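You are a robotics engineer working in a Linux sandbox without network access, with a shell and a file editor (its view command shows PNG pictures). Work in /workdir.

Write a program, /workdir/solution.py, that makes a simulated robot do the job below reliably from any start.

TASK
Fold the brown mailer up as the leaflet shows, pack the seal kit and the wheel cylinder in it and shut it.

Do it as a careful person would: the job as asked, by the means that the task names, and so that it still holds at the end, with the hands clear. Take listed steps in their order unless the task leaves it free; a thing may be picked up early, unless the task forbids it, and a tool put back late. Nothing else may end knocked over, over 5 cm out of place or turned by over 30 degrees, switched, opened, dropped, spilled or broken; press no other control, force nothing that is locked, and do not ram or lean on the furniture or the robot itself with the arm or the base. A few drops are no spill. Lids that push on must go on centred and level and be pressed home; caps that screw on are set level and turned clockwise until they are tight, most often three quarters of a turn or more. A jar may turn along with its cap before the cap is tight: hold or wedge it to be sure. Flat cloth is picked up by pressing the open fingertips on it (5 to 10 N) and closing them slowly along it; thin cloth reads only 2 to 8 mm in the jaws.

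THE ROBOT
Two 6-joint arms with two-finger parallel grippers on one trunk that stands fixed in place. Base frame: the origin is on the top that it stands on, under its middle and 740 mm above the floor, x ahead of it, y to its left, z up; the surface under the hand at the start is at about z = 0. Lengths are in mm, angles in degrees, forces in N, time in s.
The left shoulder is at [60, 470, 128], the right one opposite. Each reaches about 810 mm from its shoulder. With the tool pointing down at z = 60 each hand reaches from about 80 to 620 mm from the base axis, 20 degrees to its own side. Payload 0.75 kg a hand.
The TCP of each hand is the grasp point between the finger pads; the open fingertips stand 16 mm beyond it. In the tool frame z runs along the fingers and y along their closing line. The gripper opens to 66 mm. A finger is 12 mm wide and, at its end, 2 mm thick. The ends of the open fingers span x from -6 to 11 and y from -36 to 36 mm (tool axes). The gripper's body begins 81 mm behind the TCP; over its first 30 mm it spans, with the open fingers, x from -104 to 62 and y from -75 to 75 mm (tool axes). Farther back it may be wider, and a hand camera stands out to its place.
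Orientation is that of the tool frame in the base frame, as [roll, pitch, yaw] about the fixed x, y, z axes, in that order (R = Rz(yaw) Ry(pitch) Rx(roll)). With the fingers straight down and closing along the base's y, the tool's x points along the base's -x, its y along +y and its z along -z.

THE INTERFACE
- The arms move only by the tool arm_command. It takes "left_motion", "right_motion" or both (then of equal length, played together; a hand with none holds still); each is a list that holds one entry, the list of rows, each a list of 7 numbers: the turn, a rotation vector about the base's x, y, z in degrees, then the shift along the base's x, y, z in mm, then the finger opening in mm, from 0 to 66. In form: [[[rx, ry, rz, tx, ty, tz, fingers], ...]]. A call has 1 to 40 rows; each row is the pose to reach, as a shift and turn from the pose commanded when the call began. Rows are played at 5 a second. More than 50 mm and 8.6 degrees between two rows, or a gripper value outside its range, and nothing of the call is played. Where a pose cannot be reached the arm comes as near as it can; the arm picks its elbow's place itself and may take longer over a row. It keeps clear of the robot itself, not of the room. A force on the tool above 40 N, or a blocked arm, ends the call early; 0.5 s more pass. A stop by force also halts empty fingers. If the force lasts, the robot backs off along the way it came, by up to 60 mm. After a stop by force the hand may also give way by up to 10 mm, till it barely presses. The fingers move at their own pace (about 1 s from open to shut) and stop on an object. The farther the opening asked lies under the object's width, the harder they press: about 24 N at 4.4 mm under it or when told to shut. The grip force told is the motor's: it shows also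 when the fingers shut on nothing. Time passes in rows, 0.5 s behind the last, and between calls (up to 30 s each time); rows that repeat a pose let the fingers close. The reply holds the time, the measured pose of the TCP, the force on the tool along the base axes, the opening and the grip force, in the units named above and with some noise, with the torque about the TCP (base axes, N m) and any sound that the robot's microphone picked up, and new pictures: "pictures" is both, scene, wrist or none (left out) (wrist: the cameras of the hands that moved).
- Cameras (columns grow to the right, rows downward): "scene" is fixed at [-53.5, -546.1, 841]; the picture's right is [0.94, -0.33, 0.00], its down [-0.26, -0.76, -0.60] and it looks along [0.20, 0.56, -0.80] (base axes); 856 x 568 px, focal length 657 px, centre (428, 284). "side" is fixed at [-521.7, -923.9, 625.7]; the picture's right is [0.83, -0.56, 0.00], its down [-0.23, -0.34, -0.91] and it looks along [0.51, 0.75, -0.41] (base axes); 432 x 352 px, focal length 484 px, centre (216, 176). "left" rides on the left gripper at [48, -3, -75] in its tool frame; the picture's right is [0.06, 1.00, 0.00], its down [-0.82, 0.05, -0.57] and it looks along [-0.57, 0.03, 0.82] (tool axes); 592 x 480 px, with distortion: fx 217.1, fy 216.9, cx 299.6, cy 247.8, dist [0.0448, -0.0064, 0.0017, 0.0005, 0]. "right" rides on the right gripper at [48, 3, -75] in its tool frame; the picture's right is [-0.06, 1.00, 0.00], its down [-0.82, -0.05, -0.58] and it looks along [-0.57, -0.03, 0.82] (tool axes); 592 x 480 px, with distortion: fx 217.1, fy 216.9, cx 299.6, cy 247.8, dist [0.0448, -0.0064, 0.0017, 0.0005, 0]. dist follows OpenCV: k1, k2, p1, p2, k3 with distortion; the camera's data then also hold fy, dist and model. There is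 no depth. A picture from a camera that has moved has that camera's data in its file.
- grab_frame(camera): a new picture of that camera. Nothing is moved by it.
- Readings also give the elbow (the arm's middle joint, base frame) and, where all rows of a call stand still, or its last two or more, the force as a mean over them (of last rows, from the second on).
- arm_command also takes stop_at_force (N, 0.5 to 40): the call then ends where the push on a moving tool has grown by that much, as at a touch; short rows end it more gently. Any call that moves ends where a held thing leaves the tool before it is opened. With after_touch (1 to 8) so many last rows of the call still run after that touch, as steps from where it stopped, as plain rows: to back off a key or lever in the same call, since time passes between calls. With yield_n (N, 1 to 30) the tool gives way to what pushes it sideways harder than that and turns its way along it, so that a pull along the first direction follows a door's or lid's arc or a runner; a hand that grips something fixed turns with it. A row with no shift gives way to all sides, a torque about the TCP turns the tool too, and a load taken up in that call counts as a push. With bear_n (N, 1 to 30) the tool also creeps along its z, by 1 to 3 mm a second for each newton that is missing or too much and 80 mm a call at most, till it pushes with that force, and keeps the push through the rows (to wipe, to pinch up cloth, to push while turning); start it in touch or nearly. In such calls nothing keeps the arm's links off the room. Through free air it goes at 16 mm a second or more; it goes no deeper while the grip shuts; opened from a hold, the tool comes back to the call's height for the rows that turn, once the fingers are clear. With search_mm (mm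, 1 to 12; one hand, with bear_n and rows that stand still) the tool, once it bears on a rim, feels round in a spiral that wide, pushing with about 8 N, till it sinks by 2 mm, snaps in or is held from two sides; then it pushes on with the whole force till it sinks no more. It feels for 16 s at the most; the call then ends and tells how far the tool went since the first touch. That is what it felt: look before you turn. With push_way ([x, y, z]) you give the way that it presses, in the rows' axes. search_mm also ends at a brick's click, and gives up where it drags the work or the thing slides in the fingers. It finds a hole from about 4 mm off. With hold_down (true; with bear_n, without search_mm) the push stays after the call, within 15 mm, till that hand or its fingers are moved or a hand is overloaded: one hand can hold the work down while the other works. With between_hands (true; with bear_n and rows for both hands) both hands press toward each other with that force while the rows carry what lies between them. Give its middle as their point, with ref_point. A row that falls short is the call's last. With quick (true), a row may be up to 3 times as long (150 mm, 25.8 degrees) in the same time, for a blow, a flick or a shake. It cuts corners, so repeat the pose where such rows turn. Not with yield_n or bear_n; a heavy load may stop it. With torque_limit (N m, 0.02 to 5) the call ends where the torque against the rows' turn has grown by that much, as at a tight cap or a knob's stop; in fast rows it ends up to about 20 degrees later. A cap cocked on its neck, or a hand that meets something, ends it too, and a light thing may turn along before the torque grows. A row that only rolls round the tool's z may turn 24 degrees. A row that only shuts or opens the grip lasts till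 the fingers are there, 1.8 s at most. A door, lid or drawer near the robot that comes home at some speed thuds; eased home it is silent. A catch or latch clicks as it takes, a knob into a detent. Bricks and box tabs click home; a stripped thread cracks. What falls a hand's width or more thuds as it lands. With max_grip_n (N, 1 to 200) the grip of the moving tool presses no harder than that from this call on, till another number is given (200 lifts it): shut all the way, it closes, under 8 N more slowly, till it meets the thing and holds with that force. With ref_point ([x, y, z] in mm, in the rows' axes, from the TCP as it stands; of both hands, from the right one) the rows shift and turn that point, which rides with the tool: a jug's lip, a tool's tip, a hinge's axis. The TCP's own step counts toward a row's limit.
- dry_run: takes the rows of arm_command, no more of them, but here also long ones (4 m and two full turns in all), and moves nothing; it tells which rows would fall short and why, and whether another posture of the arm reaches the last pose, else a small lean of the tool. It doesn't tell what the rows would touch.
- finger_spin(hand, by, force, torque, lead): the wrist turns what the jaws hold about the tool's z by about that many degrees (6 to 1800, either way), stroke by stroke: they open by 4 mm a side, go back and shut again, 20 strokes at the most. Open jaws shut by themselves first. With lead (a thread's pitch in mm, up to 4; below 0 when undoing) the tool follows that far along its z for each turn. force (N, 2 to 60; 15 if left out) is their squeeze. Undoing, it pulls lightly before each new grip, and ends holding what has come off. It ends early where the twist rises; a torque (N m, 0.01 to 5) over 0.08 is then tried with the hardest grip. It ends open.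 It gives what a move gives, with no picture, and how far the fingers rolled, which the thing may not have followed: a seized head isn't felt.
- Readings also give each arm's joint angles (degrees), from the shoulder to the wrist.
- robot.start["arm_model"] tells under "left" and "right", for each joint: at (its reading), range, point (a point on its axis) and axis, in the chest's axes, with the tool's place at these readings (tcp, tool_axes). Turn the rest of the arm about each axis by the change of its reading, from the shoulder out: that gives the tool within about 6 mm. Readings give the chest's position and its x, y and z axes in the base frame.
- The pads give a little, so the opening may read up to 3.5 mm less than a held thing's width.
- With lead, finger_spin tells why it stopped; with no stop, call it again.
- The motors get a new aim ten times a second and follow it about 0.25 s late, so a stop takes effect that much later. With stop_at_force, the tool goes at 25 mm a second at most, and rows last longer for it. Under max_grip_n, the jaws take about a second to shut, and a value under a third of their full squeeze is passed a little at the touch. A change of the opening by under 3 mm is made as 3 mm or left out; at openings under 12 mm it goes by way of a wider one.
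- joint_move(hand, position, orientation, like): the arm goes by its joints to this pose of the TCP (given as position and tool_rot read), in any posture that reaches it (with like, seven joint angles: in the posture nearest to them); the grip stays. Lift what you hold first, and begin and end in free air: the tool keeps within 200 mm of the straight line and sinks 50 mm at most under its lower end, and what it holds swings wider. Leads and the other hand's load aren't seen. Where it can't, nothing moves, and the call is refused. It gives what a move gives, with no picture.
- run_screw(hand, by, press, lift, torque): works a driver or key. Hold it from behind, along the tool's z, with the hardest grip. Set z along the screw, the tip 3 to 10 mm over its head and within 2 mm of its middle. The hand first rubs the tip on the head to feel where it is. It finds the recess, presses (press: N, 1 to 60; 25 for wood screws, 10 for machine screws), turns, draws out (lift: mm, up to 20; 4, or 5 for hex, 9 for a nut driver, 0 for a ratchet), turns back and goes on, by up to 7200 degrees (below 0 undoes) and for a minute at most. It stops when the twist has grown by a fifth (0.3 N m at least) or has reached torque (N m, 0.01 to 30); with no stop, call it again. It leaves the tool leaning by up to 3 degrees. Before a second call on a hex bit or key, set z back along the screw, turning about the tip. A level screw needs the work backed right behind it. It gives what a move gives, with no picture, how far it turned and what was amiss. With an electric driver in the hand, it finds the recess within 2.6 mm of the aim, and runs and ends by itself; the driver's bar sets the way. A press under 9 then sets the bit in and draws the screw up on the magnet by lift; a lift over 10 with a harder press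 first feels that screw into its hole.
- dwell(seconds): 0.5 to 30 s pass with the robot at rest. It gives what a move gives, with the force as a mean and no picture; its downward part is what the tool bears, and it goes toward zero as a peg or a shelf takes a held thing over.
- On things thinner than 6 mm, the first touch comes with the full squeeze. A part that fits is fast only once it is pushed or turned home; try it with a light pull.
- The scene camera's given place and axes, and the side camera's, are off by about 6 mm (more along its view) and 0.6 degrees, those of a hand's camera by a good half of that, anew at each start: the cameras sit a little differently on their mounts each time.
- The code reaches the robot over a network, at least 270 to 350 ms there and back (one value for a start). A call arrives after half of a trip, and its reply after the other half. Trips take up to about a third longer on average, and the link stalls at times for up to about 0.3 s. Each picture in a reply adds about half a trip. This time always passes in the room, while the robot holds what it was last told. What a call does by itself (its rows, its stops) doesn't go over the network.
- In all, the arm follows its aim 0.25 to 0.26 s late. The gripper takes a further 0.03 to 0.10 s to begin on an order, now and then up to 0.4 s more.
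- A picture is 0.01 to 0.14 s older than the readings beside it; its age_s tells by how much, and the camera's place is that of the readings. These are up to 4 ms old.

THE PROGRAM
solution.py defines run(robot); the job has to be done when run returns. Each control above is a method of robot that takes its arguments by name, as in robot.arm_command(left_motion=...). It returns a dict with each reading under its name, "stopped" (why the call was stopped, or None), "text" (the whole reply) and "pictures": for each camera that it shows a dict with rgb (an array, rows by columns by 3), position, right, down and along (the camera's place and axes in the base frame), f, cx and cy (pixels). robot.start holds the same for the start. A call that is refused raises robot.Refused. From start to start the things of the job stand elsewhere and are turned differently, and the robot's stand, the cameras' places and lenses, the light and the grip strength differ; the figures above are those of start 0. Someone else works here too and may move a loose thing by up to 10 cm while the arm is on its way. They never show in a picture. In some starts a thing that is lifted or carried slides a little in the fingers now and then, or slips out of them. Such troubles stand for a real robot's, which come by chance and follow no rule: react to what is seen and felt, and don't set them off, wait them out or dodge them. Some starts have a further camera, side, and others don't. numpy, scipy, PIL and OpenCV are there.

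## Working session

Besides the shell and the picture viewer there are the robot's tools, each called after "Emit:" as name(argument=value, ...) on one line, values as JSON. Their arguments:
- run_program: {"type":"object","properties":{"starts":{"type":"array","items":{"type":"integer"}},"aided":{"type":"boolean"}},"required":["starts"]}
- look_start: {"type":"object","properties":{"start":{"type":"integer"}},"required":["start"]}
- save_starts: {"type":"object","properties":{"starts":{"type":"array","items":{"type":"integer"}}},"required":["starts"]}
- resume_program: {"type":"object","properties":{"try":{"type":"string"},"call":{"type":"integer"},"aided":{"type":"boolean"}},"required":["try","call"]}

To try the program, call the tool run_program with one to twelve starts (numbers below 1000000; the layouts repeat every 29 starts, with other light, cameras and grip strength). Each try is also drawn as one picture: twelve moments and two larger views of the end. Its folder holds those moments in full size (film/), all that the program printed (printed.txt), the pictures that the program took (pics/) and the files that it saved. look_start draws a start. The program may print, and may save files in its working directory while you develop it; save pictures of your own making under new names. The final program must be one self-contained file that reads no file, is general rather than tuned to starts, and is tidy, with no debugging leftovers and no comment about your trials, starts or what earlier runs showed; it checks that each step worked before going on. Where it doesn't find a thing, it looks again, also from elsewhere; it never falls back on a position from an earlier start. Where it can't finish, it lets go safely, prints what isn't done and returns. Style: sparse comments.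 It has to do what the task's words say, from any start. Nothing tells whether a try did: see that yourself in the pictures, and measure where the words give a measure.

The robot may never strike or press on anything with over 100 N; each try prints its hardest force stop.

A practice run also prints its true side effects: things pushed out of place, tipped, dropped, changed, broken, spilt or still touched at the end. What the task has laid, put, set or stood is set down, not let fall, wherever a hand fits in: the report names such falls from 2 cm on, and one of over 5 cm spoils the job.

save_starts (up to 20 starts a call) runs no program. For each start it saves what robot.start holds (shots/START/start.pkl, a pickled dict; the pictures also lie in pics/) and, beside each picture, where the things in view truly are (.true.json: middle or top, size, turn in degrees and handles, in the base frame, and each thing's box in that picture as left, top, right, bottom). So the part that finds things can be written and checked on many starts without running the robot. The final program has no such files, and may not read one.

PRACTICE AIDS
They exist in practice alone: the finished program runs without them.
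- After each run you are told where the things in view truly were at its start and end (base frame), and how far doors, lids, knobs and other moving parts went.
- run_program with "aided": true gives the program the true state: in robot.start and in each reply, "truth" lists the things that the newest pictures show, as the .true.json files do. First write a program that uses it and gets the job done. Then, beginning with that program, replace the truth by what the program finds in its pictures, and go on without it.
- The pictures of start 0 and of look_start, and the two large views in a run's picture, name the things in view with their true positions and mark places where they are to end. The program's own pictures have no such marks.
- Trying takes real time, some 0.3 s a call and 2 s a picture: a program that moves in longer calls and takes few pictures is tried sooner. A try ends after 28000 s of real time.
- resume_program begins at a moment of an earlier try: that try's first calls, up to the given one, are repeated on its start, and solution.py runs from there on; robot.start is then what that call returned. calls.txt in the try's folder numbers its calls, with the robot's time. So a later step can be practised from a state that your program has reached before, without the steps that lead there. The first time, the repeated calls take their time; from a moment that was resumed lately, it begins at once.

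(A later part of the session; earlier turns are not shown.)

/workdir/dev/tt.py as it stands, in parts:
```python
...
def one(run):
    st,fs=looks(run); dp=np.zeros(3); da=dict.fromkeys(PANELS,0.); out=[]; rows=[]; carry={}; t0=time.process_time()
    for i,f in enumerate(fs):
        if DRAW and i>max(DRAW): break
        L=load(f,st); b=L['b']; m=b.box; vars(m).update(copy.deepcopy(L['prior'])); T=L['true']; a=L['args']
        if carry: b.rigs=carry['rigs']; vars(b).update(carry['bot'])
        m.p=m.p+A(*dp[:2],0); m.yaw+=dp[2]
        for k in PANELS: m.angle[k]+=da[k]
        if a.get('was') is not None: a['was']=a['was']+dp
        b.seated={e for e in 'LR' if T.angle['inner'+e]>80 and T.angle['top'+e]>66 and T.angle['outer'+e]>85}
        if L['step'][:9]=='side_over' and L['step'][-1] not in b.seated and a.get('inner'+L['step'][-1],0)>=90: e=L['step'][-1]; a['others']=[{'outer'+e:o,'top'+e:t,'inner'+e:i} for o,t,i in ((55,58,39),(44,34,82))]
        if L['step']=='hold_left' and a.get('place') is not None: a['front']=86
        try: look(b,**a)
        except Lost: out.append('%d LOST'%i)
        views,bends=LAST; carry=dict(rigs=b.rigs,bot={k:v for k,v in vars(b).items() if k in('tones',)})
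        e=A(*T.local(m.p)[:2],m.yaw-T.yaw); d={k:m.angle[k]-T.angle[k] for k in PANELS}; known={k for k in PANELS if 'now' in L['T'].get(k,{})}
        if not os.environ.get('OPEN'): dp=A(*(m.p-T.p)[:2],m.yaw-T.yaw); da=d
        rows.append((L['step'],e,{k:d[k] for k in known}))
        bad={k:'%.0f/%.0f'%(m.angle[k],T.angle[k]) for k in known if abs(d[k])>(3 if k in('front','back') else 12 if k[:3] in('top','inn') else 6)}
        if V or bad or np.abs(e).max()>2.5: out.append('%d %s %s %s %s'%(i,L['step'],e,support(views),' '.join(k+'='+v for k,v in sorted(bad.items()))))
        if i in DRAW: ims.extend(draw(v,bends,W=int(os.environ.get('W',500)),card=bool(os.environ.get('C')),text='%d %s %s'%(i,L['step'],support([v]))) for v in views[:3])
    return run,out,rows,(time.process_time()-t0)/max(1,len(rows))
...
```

```bash
cd /workdir; cat dev/dbg.py; cat l.sh a.sh rs.py; cat dev/ed.py
```

```text
import pickle, os, json
LOG = open('log.txt', 'w')
np.set_printoptions(precision=1, suppress=True, linewidth=200)
def log(*a): print(*a, file=LOG, flush=True)
MOCK = os.getcwd().startswith('/tmp/mock')
WATCH, ALL = False, ('scene', 'left', 'right')
TRUTH, KEEP, N, STEP = {}, {}, [0], ['']
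NAMES = {'front wall': 'front', 'back wall': 'back', 'lid': 'lid', 'tuck flap': 'tuck'}
for _s, _n in (('left', 'L'), ('right', 'R')):
    NAMES.update({_s + k: v + _n for k, v in ((' front ear', 'fear'), (' back ear', 'bear'), (' lid wing', 'wing'), (' outer wall', 'outer'), (' wall top', 'top'), (' inner wall', 'inner'))})
KNOWN = tuple(h + k + ':' for h in ('left_', 'right_') for k in ('position', 'tool_rot', 'force', 'torque', 'gripper_width', 'gripper_force', 'joint angles', 'elbow')) + ('time_s', 'chest', 'taken', 'stops so', 'left_mean', 'right_mean', 'left joints allow', 'right joints allow', 'left_still', 'right_still')
def take(r):
    for x in r.get('truth') or []:
        k = x['name'].replace('brown mailer ', ''); TRUTH[NAMES.get(k, k)] = x
_call = Bot.call
def _logged(s, name, **a):
    N[0] += 1; r = _call(s, name, **a); take(r)
    if name == 'grab_frame' and STEP[0] == 'start' and not MOCK: pickle.dump((r, s.last), open('%03d_tour_%s.pkl' % (N[0], a['camera']), 'wb'))
    if name == 'grab_frame' and KEEP and not MOCK: pickle.dump((r, dict(s.last, step=STEP[0], **KEEP)), open('%03d_%s_%s.pkl' % (N[0], KEEP['tag'], a['camera']), 'wb'))
    for l in r.get('text', '').split('\n'):
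        if l and not l.startswith(KNOWN) and name != 'grab_frame' and not MOCK: log(N[0], '>>', l.replace('; the commanded pose is now the measured one', '').replace('(the readings are from after the stop)', '')[:230])
    return r
Bot.call = _logged
def show(b, tag, *hs, off=TIP):
    m = b.box
    for h in hs or (b.L, b.R):
        log(N[0], tag, h.name[0], 'tip', m.local(h.tip(off)), 'err', (h.tip(off) - h.aimed(off)[0]) @ Rz(m.yaw), 'F', (h.get('force') @ Rz(m.yaw)).round(), 'w', h.width())
def snap(b, tag, cams, **info):
    TRUTH.clear()
    for c in cams:
        r = b.call('grab_frame', camera=c)
        pickle.dump((r, dict(b.last, step=STEP[0], box=copy.deepcopy(vars(b.box)), holds=[h.name for h in b.holds], **info)), open('%03d_%s_%s.pkl' % (N[0], tag, c), 'wb'))
    t = TRUTH.get('brown mailer')
    log(N[0], tag, 't', b.last['time_s'], t and (t['centre'], t['yaw'] + 90, t['tilt']), ' '.join('%s=%.0f' % (k, TRUTH[k]['now']) for k in PANELS if abs(TRUTH.get(k, {}).get('now', 0)) >= 1.5))
def peek(b, tag, *cams, **expect):
    if MOCK: b.r.expect(b, STEP[0] + ':' + tag, expect)
    elif WATCH or tag in ALWAYS: snap(b, tag, cams or ('scene',))
def pin(b, place):
    t = TRUTH.get('brown mailer'); log('  free place', place.x, t and (t['centre'], t['yaw'] + 90))
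    if t and PIN: place.mean = A(*t['centre'][:2], place.x[2] + (t['yaw'] + 90 - place.x[2] + 180) % 360 - 180); place.doubt = A(.3, .3, .3)
_look, _sight, _slide, _take_view = look, sight, slide, take_view
def look(b, doubt=12, place=None, was=None, others=(), **expect):
    m = b.box
    if MOCK: return b.r.expect(b, STEP[0] + ':look', dict(expect, **({} if place is None else dict(pose=place))))
    TRUTH.clear(); KEEP.update(tag='look', box=copy.deepcopy(vars(m)), holds=[h.name for h in b.holds], seated=set(b.seated), args=dict(doubt=doubt, place=place, was=was, others=others, **expect))
    try: _look(b, doubt, place, was, others, **expect)
    finally:
        KEEP.clear(); t = TRUTH.get('brown mailer'); now = {k: TRUTH[k]['now'] for k in PANELS if 'now' in TRUTH.get(k, {})} if t else m.angle
        log(N[0], 'look', 't', b.last['time_s'], (t['centre'], t['yaw'] + 90, t['tilt']) if t else ([*map(float, m.p.round())], round(m.yaw), 0), ' '.join('%s=%.0f' % x for x in now.items() if abs(x[1]) >= 1.5))
        if t:
            e = A(*((m.p - t['centre']) @ Rz(m.yaw))[:2], (m.yaw - t['yaw'] - 90 + 180) % 360 - 180)
            bad = ['%s=%.0f/%.0f' % (k, m.angle[k], a) for k, a in now.items() if abs(m.angle[k] - a) > (3.5 if k in ('front', 'back') else 14 if k[:3] in ('top', 'inn') else 7)]
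            log('  WRONG' if bad or np.abs(e).max() > 3.5 else '  fine', e, *bad)
def true_place(b, name):
    t = TRUTH.get(name) or {t['name']: t for t in b.r.start.get('truth') or []}.get(name)
    return t and [A(*t['centre'][:2], BOARD) + Rz(t['yaw']) @ A(0, 6.5 * (name != KIT), 0), t['yaw']]
def sight(b, name, near, reach):
    if MOCK: peek(b, 'sight'); return true_place(b, name)
    KEEP.update(tag='sight', name=name, near=near, reach=reach); r = _sight(b, name, near, reach); KEEP.clear(); t = true_place(b, name)
    if r and t: log('  sight error', (r[0] - t[0]) @ Rz(t[1]), round((r[1] - t[1] + 90) % 180 - 90))
    return r
if MOCK: Hand.learn = lambda s: None; take_view = lambda *a: None; slide = lambda *a: 0; laden = lambda *a: True
def placed(b, name):
    peek(b, 'goods', 'right', 'scene'); log('  PLACED', name, TRUTH.get(name) and (b.box.local(A(*TRUTH[name]['centre'])), TRUTH[name]['yaw'], TRUTH[name]['tilt']))
def mock_start(b):
    b.rigs = {}
    for poses in TOUR: b.go({h: h.swing(A(*k[:3]), aim(*k[3:]), 66) for h, k in zip(b.hands, poses)}, speed=42, turn=7.8); peek(b, 'tour')
ALWAYS, PIN, STOP = ('blocked', 'goods', 'lifted'), False, None
def run(robot):
    """Runs the steps; /workdir/resume.pkl (if there) is the state saved after one of them."""
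    old = pickle.load(open('/workdir/resume.pkl', 'rb')) if os.path.exists('/workdir/resume.pkl') else None
    if old: robot.start.setdefault('arm_model', old['arm_model'])
    b = Bot(robot); model = robot.start['arm_model']; take(robot.start); todo = [(f.__name__ + e, f, e, g) for f, e, g in STEPS]; names = [k[0] for k in todo]
    if STOP: todo = todo[:names.index(STOP) + 1]
    if MOCK: robot.bot = b; todo[0] = ('start', mock_start, '', {})
    if old:
        b.rigs = {k: Guess(x, 1e-3) for k, x in old['rigs'].items()}
        for h in b.hands: vars(h).update(old[h.name]); h.real = h.kin.warped(b.rigs[h.name].x)
        vars(b.box).update(old['box']); vars(b).update(old['bot']); N[0] = old['n']; b.holds = {h: old['holds'][h.name] for h in b.hands if h.name in old['holds']}
        todo = todo[names.index(old['step']) + 1:]
        if MOCK: robot.place(old)
    for name, *step in todo:
        log('==', name); STEP[0] = name
        try: perform(b, *step)
        except Failed as e: log('FAILED', name); print('FAILED', name); MOCK or snap(b, 'failed', ('scene', 'left', 'right')); break
        st = dict(step=name, n=N[0], arm_model=model, box=vars(b.box), last={k: v for k, v in b.last.items() if k != 'pictures'}, holds={h.name: k for h, k in b.holds.items()},
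                  bot={k: v for k, v in vars(b).items() if k not in ('r', 'last', 'box', 'L', 'R', 'rigs', 'hands', 'holds')}, rigs={k: g.x for k, g in b.rigs.items()})
        for h in b.hands: st[h.name] = {k: v for k, v in vars(h).items() if k not in ('bot', 'kin', 'real')}
        pickle.dump(st, open('state_%s.pkl' % name, 'wb'))
    withdraw(b); peek(b, 'end')
#!/bin/bash
# l.sh [start or run pattern] [first step] [last step]
d=$(ls -td /workdir/runs/*${1}/ | head -1); awk -v a="== $2" -v z="== $3" 'BEGIN{p=(a=="== ")} $0==a{p=1} /^==/{if(q)exit; if($0==z)q=1} p' ${d}log.txt
#!/bin/bash
# a.sh RUN FIRST LAST [regex]: short form of a log: events, and the angles that changed
./l.sh "$1" "$2" "$3" | grep -E " t [0-9]|==|>>|FAIL|BLOCK|NOT MET|UNREA|REFUS|WRONG|${4:-zzzz}" | python3 -c "
import sys,re
A={};P=None
for l in sys.stdin:
    l=l.rstrip();k=re.match(r'(\d+) (\S+) t [\d.]+ (\(.*?\)|None) ?(.*)',l)
    if l.startswith('=='): print('\n'+l[3:],end=': ');continue
    if not k: print('{'+re.sub(r' +',' ',l).replace('the force on the tool passed its limit at ','').replace('stopped in row ','row').replace('[ ','[').strip()[:130]+'}',end=' ');continue
    n=dict(x.split('=') for x in k[4].split());p=re.findall(r'-?\d+(?=\.0)|\d+(?=\)$)',k[3]);p=','.join(p[:2]+p[3:4]+[x for x in p[4:] if x!='0'])
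    o=(('('+p+') ' if p!=P else '')+' '.join(a+'='+v for a,v in n.items() if abs(int(v)-A.get(a,0))>1)).strip();P=p
    if o: print(k[1]+('' if k[2]=='look' else k[2]),o,end='; ')
    A.update({a:int(v) for a,v in n.items() if abs(int(v)-A.get(a,0))>1})
print()"
#!/usr/bin/env python3
"""rs.py RUNNO STEP: arm a resume from the state saved after STEP (no args: disarm)"""
import sys,os,glob,pickle,shutil
if len(sys.argv)<2:
    if os.path.exists('/workdir/resume.pkl'): os.remove('/workdir/resume.pkl')
else:
    d=sorted(glob.glob('/workdir/runs/'+sys.argv[1]+'*'))[0];shutil.copy(f'{d}/state_{sys.argv[2]}.pkl','/workdir/resume.pkl')
    print('try',os.path.basename(d),'call',pickle.load(open('/workdir/resume.pkl','rb'))['n'])
"""tiny edit helper: from ed import *; f('dev/job.py'); rep(a,b); cut(start,end,new); done()"""
S={};cur=[None]
def f(p):
    cur[0]='/workdir/'+p
    if cur[0] not in S: S[cur[0]]=open(cur[0]).read()
def rep(a,b,all=False):
    s=S[cur[0]];assert a in s,'missing: '+a
    assert all or s.count(a)==1,'ambiguous: '+a
    S[cur[0]]=s.replace(a,b)
def cut(a,z,new):
    """replace from the start of a up to (not including) z"""
    s=S[cur[0]];i=s.index(a);j=s.index(z,i+1) if z else len(s);S[cur[0]]=s[:i]+new+s[j:]
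def add(new): S[cur[0]]+=new
def done():
    for p,s in S.items(): open(p,'w').write(s)
```

```bash
cd /workdir; ls runs | tail -50 | tr '\n' ' '
```

```text
061_start0 062_start0 063_start0 064_start0 065_start0 066_start0 067_start0 068_start0 069_start0 070_start0 071_start0 072_start0 073_start0 074_start0 075_start0 076_start10 076_start14 076_start21 076_start6 077_start10 077_start29 078_start11 078_start14 078_start2 078_start21 078_start22 078_start6 079_start18 079_start24 079_start3 079_start40 079_start43 079_start51 079_start58 079_start7 080_start1 080_start3 080_start40 080_start51 080_start58 080_start7 081_start12 081_start13 081_start15 081_start4 081_start5 081_start8 081_start80 081_start9 082_start8 
```

```bash
cd /workdir; for d in runs/07[6-9]* runs/08[01]*; do awk -v d=$(basename $d) '/^==/{s=$2} s~/side_over/ && /pinch [lr]|bear [lr]|click|stopped/{print d, s, $0}' $d/log.txt | sed 's/side_over//; s/  */ /g' | cut -c1-150; done
```

```text
078_start14 R 452 pinch r tip [ -9.2 -84.7 16.4] err [-0.7 1.5 -3.4] F [12. 16. -6.] w 8.8
078_start14 R 454 bear r tip [ -3.2 -84.2 6.7] err [ 6. 0.5 -9.6] F [-2. -4. 15.] w 9.9
078_start14 R 456 bear r tip [ -0.8 -83.7 2.1] err [ 8.4 1. -14.3] F [-5. -9. 28.] w 9.7
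080_start1 R 369 >> stopped in row 3 (right hand): the held thing left the tool
080_start1 R 372 >> stopped in row 2 (right hand): the held thing left the tool
080_start1 R 377 pinch r tip [ -7.1 -87.1 24.2] err [14.7 -9.5 -1.2] F [ 7. -2. -11.] w 21.0
080_start1 R 379 bear r tip [ -4. -83.7 24.1] err [ 3. 3.4 -0.1] F [ -2. -15. 22.] w 24.5
080_start1 R 381 bear r tip [ -0.6 -82.8 15. ] err [ 6.5 4.3 -9.2] F [ -2. -19. 27.] w 26.2
080_start1 R 384 >> stopped (right hand): the held thing left the tool
080_start1 R 398 >> stopped in row 4 (right hand): the force on the tool passed its limit at 40 N 
080_start1 R 465 >> stopped in row 4 (right hand): the force on the tool passed its limit at 41 N 
080_start3 R 404 pinch r tip [-11.6 -83.4 19.8] err [-1.1 3.3 -0.1] F [ 5. 12. -7.] w 8.6
080_start3 R 406 >> heard: click
080_start3 R 406 bear r tip [ -7.4 -82.8 13.4] err [ 4.1 0.7 -6.4] F [-5. -8. 18.] w 10.5
080_start40 R 409 pinch r tip [-10.5 -83.7 19.7] err [-0.5 3.7 -0.6] F [ 7. 19. -0.] w 8.8
080_start40 R 411 >> heard: click
080_start40 R 411 bear r tip [ -7.3 -83.4 8.5] err [ 3.2 0.3 -11.2] F [-1. -3. 17.] w 10.1
080_start51 R 487 >> stopped in row 3 (right hand): the held thing left the tool
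080_start51 R 489 >> stopped in row 2 (right hand): the held thing left the tool
080_start51 R 495 pinch r tip [ -8.5 -89.8 28.5] err [12.9 -7.8 -0.1] F [ 3. -8. -11.] w 8.5
080_start51 R 497 bear r tip [ -6. -87.1 23.1] err [ 2.5 2.7 -5.4] F [ -2. -14. 20.] w 13.1
080_start51 R 499 bear r tip [ -0.9 -87.5 1.7] err [ 7.7 2.3 -26.8] F [ 2. -14. 24.] w 12.0
080_start51 L 653 pinch l tip [-11.4 83.7 20. ] err [-0.4 -2.6 -1.1] F [ 9. -20. -1.] w 8.7
080_start51 L 655 bear l tip [-8.9 83.5 8.2] err [ 2.6 -0.2 -11.9] F [-3. 6. 20.] w 9.9
080_start51 L 657 >> heard: click
080_start51 L 657 >> stopped in row 6 (left hand): the force on the tool passed its limit at 40 N 
080_start58 R 366 pinch r tip [-10.1 -86. 20.1] err [ 0.6 -3.7 -1.2] F [ 9. 20. -3.] w 8.4
080_start58 R 368 >> heard: click
080_start58 R 368 bear r tip [ -7.1 -84.7 15.2] err [ 3. 1.3 -4.9] F [-2. -6. 17.] w 9.9
080_start58 L 507 pinch l tip [-10.2 83.9 21.1] err [ 1. -4.2 -0.1] F [ 8. -17. -0.] w 8.7
080_start58 L 509 >> heard: click
080_start58 L 509 bear l tip [-7.4 83.8 11.5] err [ 2.8 -0.1 -9.6] F [-4. 6. 21.] w 9.9
080_start7 R 488 pinch r tip [-10.1 -84. 17.9] err [-3. 2.2 -1.2] F [ 7. 17. -4.] w 8.6
080_start7 R 490 >> heard: click
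080_start7 R 490 bear r tip [ -3.4 -83. 6.1] err [ 6.7 1. -11.8] F [-1. -2. 15.] w 10.1
080_start7 L 798 >> stopped in row 2 (left hand): the held thing left the tool
080_start7 L 802 pinch l tip [-10. 88.7 19.5] err [ 2.3 4.7 -3.2] F [ 7. -12. -9.] w 8.4
080_start7 L 804 bear l tip [-3.6 87.2 9.8] err [ 6.4 -1.4 -9.8] F [-2. 13. 26.] w 10.1
080_start7 L 806 >> stopped in row 9 (left hand): the force on the tool passed its limit at 48 N 
080_start7 L 827 >> stopped in row 4 (left hand): the force on the tool passed its limit at 48 N 
080_start7 L 847 >> stopped in row 4 (left hand): the force on the tool passed its limit at 47 N (hand on the other arm)
081_start12 R 400 >> stopped in row 2 (right hand): the held thing left the tool
081_start12 R 402 pinch r tip [-10.4 -84.8 24.4] err [ 1.5 -0.6 0.9] F [ 7. 15. -4.] w 8.8
081_start12 R 404 >> heard: click
081_start12 R 404 bear r tip [ -6.2 -76.1 17.7] err [ 4.2 8.7 -6.7] F [-2. -3. 13.] w 10.3
081_start12 L 571 pinch l tip [-8.9 84.4 21. ] err [-0.1 0.7 0.4] F [ 0. -0. -5.] w 10.1
081_start12 L 573 >> heard: click
081_start12 L 573 bear l tip [-0.2 81.7 10.4] err [ 8.7 -2.7 -10.5] F [-2. 12. 22.] w 10.1
081_start13 R 394 pinch r tip [-11.6 -84.8 18.6] err [ 0.1 1.7 -1.7] F [ 8. 16. 0.] w 8.8
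081_start13 R 396 >> heard: click
081_start13 R 396 bear r tip [-10. -84. 13.5] err [ 1.5 0.8 -5.1] F [-3. -4. 20.] w 10.1
081_start13 L 551 pinch l tip [-9.2 84.4 18.6] err [-0.7 -1.6 -1.2] F [ 5. -12. -3.] w 8.4
081_start13 L 553 bear l tip [-3.8 83.4 11.8] err [ 5.4 -1. -6.7] F [-6. 10. 23.] w 9.8
081_start13 L 559 bear l tip [-0. 81.6 10. ] err [ 9.2 -6. -8.1] F [-9. 14. 30.] w 11.5
081_start13 L 576 >> stopped in row 5 (left hand): the held thing left the tool
081_start13 L 578 >> stopped in row 4 (left hand): the held thing left the tool
081_start13 L 603 >> stopped in row 3 (left hand): the held thing left the tool
081_start13 L 607 pinch l tip [-10.7 88.5 17.6] err [-0.8 4.1 2.3] F [ 9. -14. 0.] w 10.8
081_start13 L 609 bear l tip [-7. 85. 11.7] err [ 3.7 -3.6 -5.9] F [-3. 5. 22.] w 14.3
081_start13 L 615 bear l tip [-6.9 80.2 7.4] err [ 11.5 -14. -14.1] F [-6. 10. 28.] w 18.9
081_start4 R 359 pinch r tip [-12.3 -84.5 19.9] err [-3. 3.4 -1.4] F [ 7. 21. -4.] w 8.7
081_start4 R 361 >> heard: click
081_start4 R 361 bear r tip [ -9.8 -83.7 15.3] err [ 2.4 0.8 -4.6] F [-4. -3. 20.] w 10.1
081_start4 L 501 >> stopped in row 3 (left hand): the held thing left the tool
081_start4 L 503 >> stopped in row 2 (left hand): the held thing left the tool
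081_start4 L 505 >> stopped in row 2 (left hand): the held thing left the tool
081_start4 L 507 pinch l tip [-9.8 84.2 21.6] err [ 0.4 -3.1 3.2] F [ 4. -10. -4.] w 12.3
081_start4 L 509 >> heard: click
081_start4 L 509 bear l tip [-2.9 77.5 13.8] err [ 6.9 -6.7 -7.8] F [-2. 3. 26.] w 10.4
081_start5 R 420 pinch r tip [ -9.5 -85.5 20.3] err [ 3.9 -1.8 -3.4] F [10. 20. -2.] w 9.0
081_start5 R 422 >> heard: click
081_start5 R 422 bear r tip [ -7. -84.7 11.9] err [ 2.5 0.8 -8.3] F [-3. -8. 18.] w 10.1
081_start5 L 565 pinch l tip [-10.1 84.9 20.8] err [-1.6 -0.6 2.5] F [ 4. -13. -2.] w 8.6
081_start5 L 567 >> heard: click
081_start5 L 567 bear l tip [-2.5 83.8 6.5] err [ 7.6 -1.1 -14.3] F [-1. 4. 17.] w 9.8
081_start8 R 398 >> stopped in row 3 (right hand): the held thing left the tool
081_start8 R 400 >> stopped in row 2 (right hand): the held thing left the tool
081_start8 R 403 pinch r tip [ -8.4 -84.6 25.1] err [-0.4 6.4 14.4] F [ 7. 19. 2.] w 20.6
081_start8 R 405 bear r tip [ -1.7 -78.9 24.4] err [ 6.7 5.7 -0.7] F [ 1. 6. 23.] w 21.0
081_start8 R 411 bear r tip [ 1. -75.7 17.7] err [ 2.9 6.9 -1.2] F [-2. 1. 25.] w 20.8
081_start8 R 439 pinch r tip [ -8.8 -86. 19.5] err [ 1.2 -2.1 -0.5] F [ 9. 14. -2.] w 8.8
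081_start8 R 441 bear r tip [ -6.5 -84.9 19.3] err [ 2.3 1.1 -0.2] F [-4. -6. 26.] w 9.3
081_start8 R 447 >> heard: click
081_start8 R 447 bear r tip [ -0.4 -83.1 14.1] err [ 5.3 4.7 -5.2] F [ -5. -12. 24.] w 11.0
081_start8 L 617 pinch l tip [-10. 83.5 20.6] err [-0.1 -2. 2. ] F [ 8. -16. 1.] w 8.6
081_start8 L 619 >> heard: click
081_start8 L 619 bear l tip [-7.3 83. 11.5] err [ 2.6 -0.5 -9. ] F [-4. 7. 22.] w 9.9
081_start80 R 396 pinch r tip [-11.4 -85.4 20.1] err [ 0.8 -0.5 -3.6] F [11. 22. -4.] w 8.6
081_start80 R 398 >> heard: click
081_start80 R 398 bear r tip [ -9. -84.7 12.1] err [ 2.3 0.7 -8. ] F [-1. -5. 16.] w 10.1
081_start80 L 540 >> stopped in row 2 (left hand): the held thing left the tool
081_start80 L 542 pinch l tip [-11.5 90.4 21.4] err [ 0.3 1. -0.5] F [ 6. -12. -4.] w 8.6
081_start80 L 544 bear l tip [-5.5 81.4 10.8] err [ 6. -9. -10.6] F [ 2. -1. 19.] w 10.1
081_start80 L 550 bear l tip [-4.5 79.4 10.4] err [ 7.1 -11.3 -11.2] F [-4. 7. 28.] w 11.0
081_start80 L 577 >> stopped in row 3 (left hand): the held thing left the tool
081_start80 L 578 >> stopped in row 5 (left hand): the held thing left the tool
081_start80 L 580 pinch l tip [-9. 82.9 20. ] err [ 0.8 -1.2 -0.1] F [ 11. -15. -10.] w 20.4
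081_start80 L 582 bear l tip [ 0.2 76.5 18.8] err [ 9.2 -6.5 -1.2] F [-8. 9. 24.] w 24.5
081_start80 L 588 bear l tip [ 4.3 75.2 14. ] err [ 7.8 -6.6 -2.5] F [-9. 6. 25.] w 30.2
081_start9 R 517 pinch r tip [-11.3 -84.3 17.5] err [ 0. 1.6 -4.5] F [10. 22. 1.] w 8.6
081_start9 R 519 >> heard: click
081_start9 R 519 bear r tip [ -8.2 -83.4 10.7] err [ 3. 0.9 -6.8] F [ -4. -10. 19.] w 10.1
081_start9 L 676 pinch l tip [-9. 85.4 19.8] err [ 1.1 0. -3. ] F [ 9. -13. -5.] w 8.6
081_start9 L 678 >> heard: click
081_start9 L 678 bear l tip [-4.4 85.3 3.1] err [ 4.6 -0.1 -16.7] F [ 1. 4. 16.] w 9.7
```

```bash
cd /workdir; cat dev/tab.py; for s in 4 5 9 8 12; do ./a.sh 081_start$s wingR close | cut -c1-420; done; cat dev/x10.py
```

```text
import pickle,glob,sys,numpy as np
S=np.sin;C=np.cos
for pat in sys.argv[1:]:
  for f in sorted(glob.glob('/workdir/runs/'+pat+'.pkl')):
    if 'state' in f: continue
    r,l=pickle.load(open(f,'rb'));T={t['name']:t.get('now') for t in r['truth']}
    for s in('right','left'):
        a=[T.get('brown mailer %s %s'%(s,k)) for k in('outer wall','wall top','inner wall')]
        if None in a or a[2]<45: continue
        c=np.radians(np.cumsum(a));L=np.array([65,6.8,65.4]);print(f[14:17],f[25:-4],a,'tab v %.2f z %.2f'%(88.2+L@C(c),1.5+L@S(c)),'w',l[s+'_gripper_width'])

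wingR: 630 (275,49,-1) front=89 back=89 lid=-12 tuck=16 fearL=89 bearL=89 outerL=90 topL=82 innerL=97 topR=80; 638 (276,47,-1) fearR=90 innerR=99; 657 (275,46,-2) back=91 lid=-9 topL=84 bearR=90 wingR=94; 
wingL: 666 (273,46,-2) outerR=90; 674 (273,46,-1); {WRONG [2.1 -0.7 -0.3] front=93/89} 693 (274,47,-1) lid=-6 wingL=94; 
tuck_down: 716 (274,46,-1) tuck=70; 
close: 744 (273,48,-3) lid=92 tuck=88; 

wingR: 685 (274,65,-1) front=89 back=89 lid=-13 tuck=16 fearL=90 bearL=90 outerL=90 topL=81 innerL=98 topR=82; 693 (275,63,-1) fearR=90 innerR=97; 712 (274,63,-1) back=91 lid=-10 wingR=94; 
wingL: 721 (273,63,-1) bearR=90 outerR=90; 730 (274,67,0) innerR=99; 749 (274,68,0) lid=-8 wingL=94; 
tuck_down: 758 (265,64,-4); 772 lid=-3 tuck=69; 
close: 800 (265,63,-4) lid=92 tuck=88; 

wingR: 794 (268,57,0) front=89 back=89 lid=-12 tuck=15 bearL=90 outerL=90 topL=81 innerL=99 fearR=90 topR=81; 801 (270,55,0) fearL=90 innerR=99; 820 (269,54,0) back=91 lid=-8 wingR=94; 
wingL: 829 bearR=90 outerR=90; {WRONG [2.2 -2.2 -0.2] front=93/90} 837 (270,55,0); 856 (271,55,1) lid=-6 wingL=95; 
tuck_down: 865 (270,55,0); 879 (270,54,0) tuck=68; 
close: 907 (272,54,-1) lid=92 tuck=88; 

wingR: 736 (265,59,2) front=89 back=89 lid=-12 tuck=16 fearL=90 bearL=90 outerL=90 topL=80 innerL=99 topR=82; 743 (266,60,2) innerL=101 fearR=90 innerR=97; 762 (266,59,2) back=91 lid=-6 bearR=90 wingR=94; 
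wingL: 771 outerR=90; 779 (267,60,2) innerL=99; 798 (267,61,2) lid=-4 wingL=8; {NOT MET {'wingL': 9}} 817 (267,62,2); {NOT MET {'wingL': 9}} {NOT MET {'wingL': 9}} {NOT MET {'wingL': 10}} {FAILED wingL} 

wingR: 647 (280,49,-3) front=89 back=89 lid=-12 tuck=16 fearL=90 bearL=90 outerL=90 topL=82 innerL=97 topR=82; {WRONG [-5.6 2.9 0.8]} 656 (283,45,-3) fearR=90 innerR=97; {WRONG [-6.8 3.1 0.8]} 675 (283,43,-4,1) back=91 lid=-9 topL=84 bearR=90 wingR=94; {WRONG [-6.4 5.1 1.9]} 
wingL: 684 (277,47,-1) outerR=90; {WRONG [-5.9 2.6 1.5]} 693 (277,51,0); {WRONG [-6.6 2.9 1. ]} 712 (277,54,1,2) lid=-7 wingL=95 topR=84; {WRONG [-6.4 1.9 -0.1]} 
tuck_down: 721 (266,48,-4); {WRONG [-5.2 1.7 0.7]} 735 (342,36,-7) lid=20 tuck=22; {WRONG [-5.3 3.6 1. ] lid=3/20 tuck=59/22} {BLOCKED Lost} {WRONG [-5.4 3.7 1.1] lid=6/20 tuck=32/22} 749 (344,39,-7); {WRONG [-5.5 3.3 1. ] back=96/91 lid=10/20} 761 (269,56,-1) wingR=88; {WRONG [-5.5 2. 1.5]} 767 (269,55,0) lid=18; {WRONG [-5.4 3.1 0.5]} 781 (314,55,-2) lid=23; {WRONG [-12.4 3.7 1.2] front=96/90 lid=15/23 tuck=45/22} 
from tl import *
exec(open('/workdir/dev/act.py').read())
run,src,cam=sys.argv[1:4]; st=pickle.load(open(glob.glob('/workdir/runs/'+src)[0]+'/state_start.pkl','rb')); ang={}
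for f in sorted(glob.glob('/workdir/runs/%s/*_%s.pkl'%(run,cam))):
    r,last=pickle.load(open(f,'rb')); T=truths(r); ang.update({k:T[k]['now'] for k in PANELS if 'now' in T.get(k,{})})
    if 'look' in f: continue
    b=Bot(Rb(dict(last,arm_model=st['arm_model']))); h=b.L if cam=='left' else b.R; h.real=h.kin.warped(st['rigs'][cam]); m=Mailer(); vars(m).update(last['box']); m.angle.update(ang)
    name='wing'+cam[0].upper(); F,t=m.frames()[name]; R=h.true()[1]; p=h.tip(finger(R,m.way(-1,0,0),h.width()))
    print(os.path.basename(f)[:9],'finger in box',m.local(p),'on wing',(p-t)@F,'w',h.width(),'lid',T.get('lid',{}).get('now'),'wing',ang[name],'F',h.get('force'))
```

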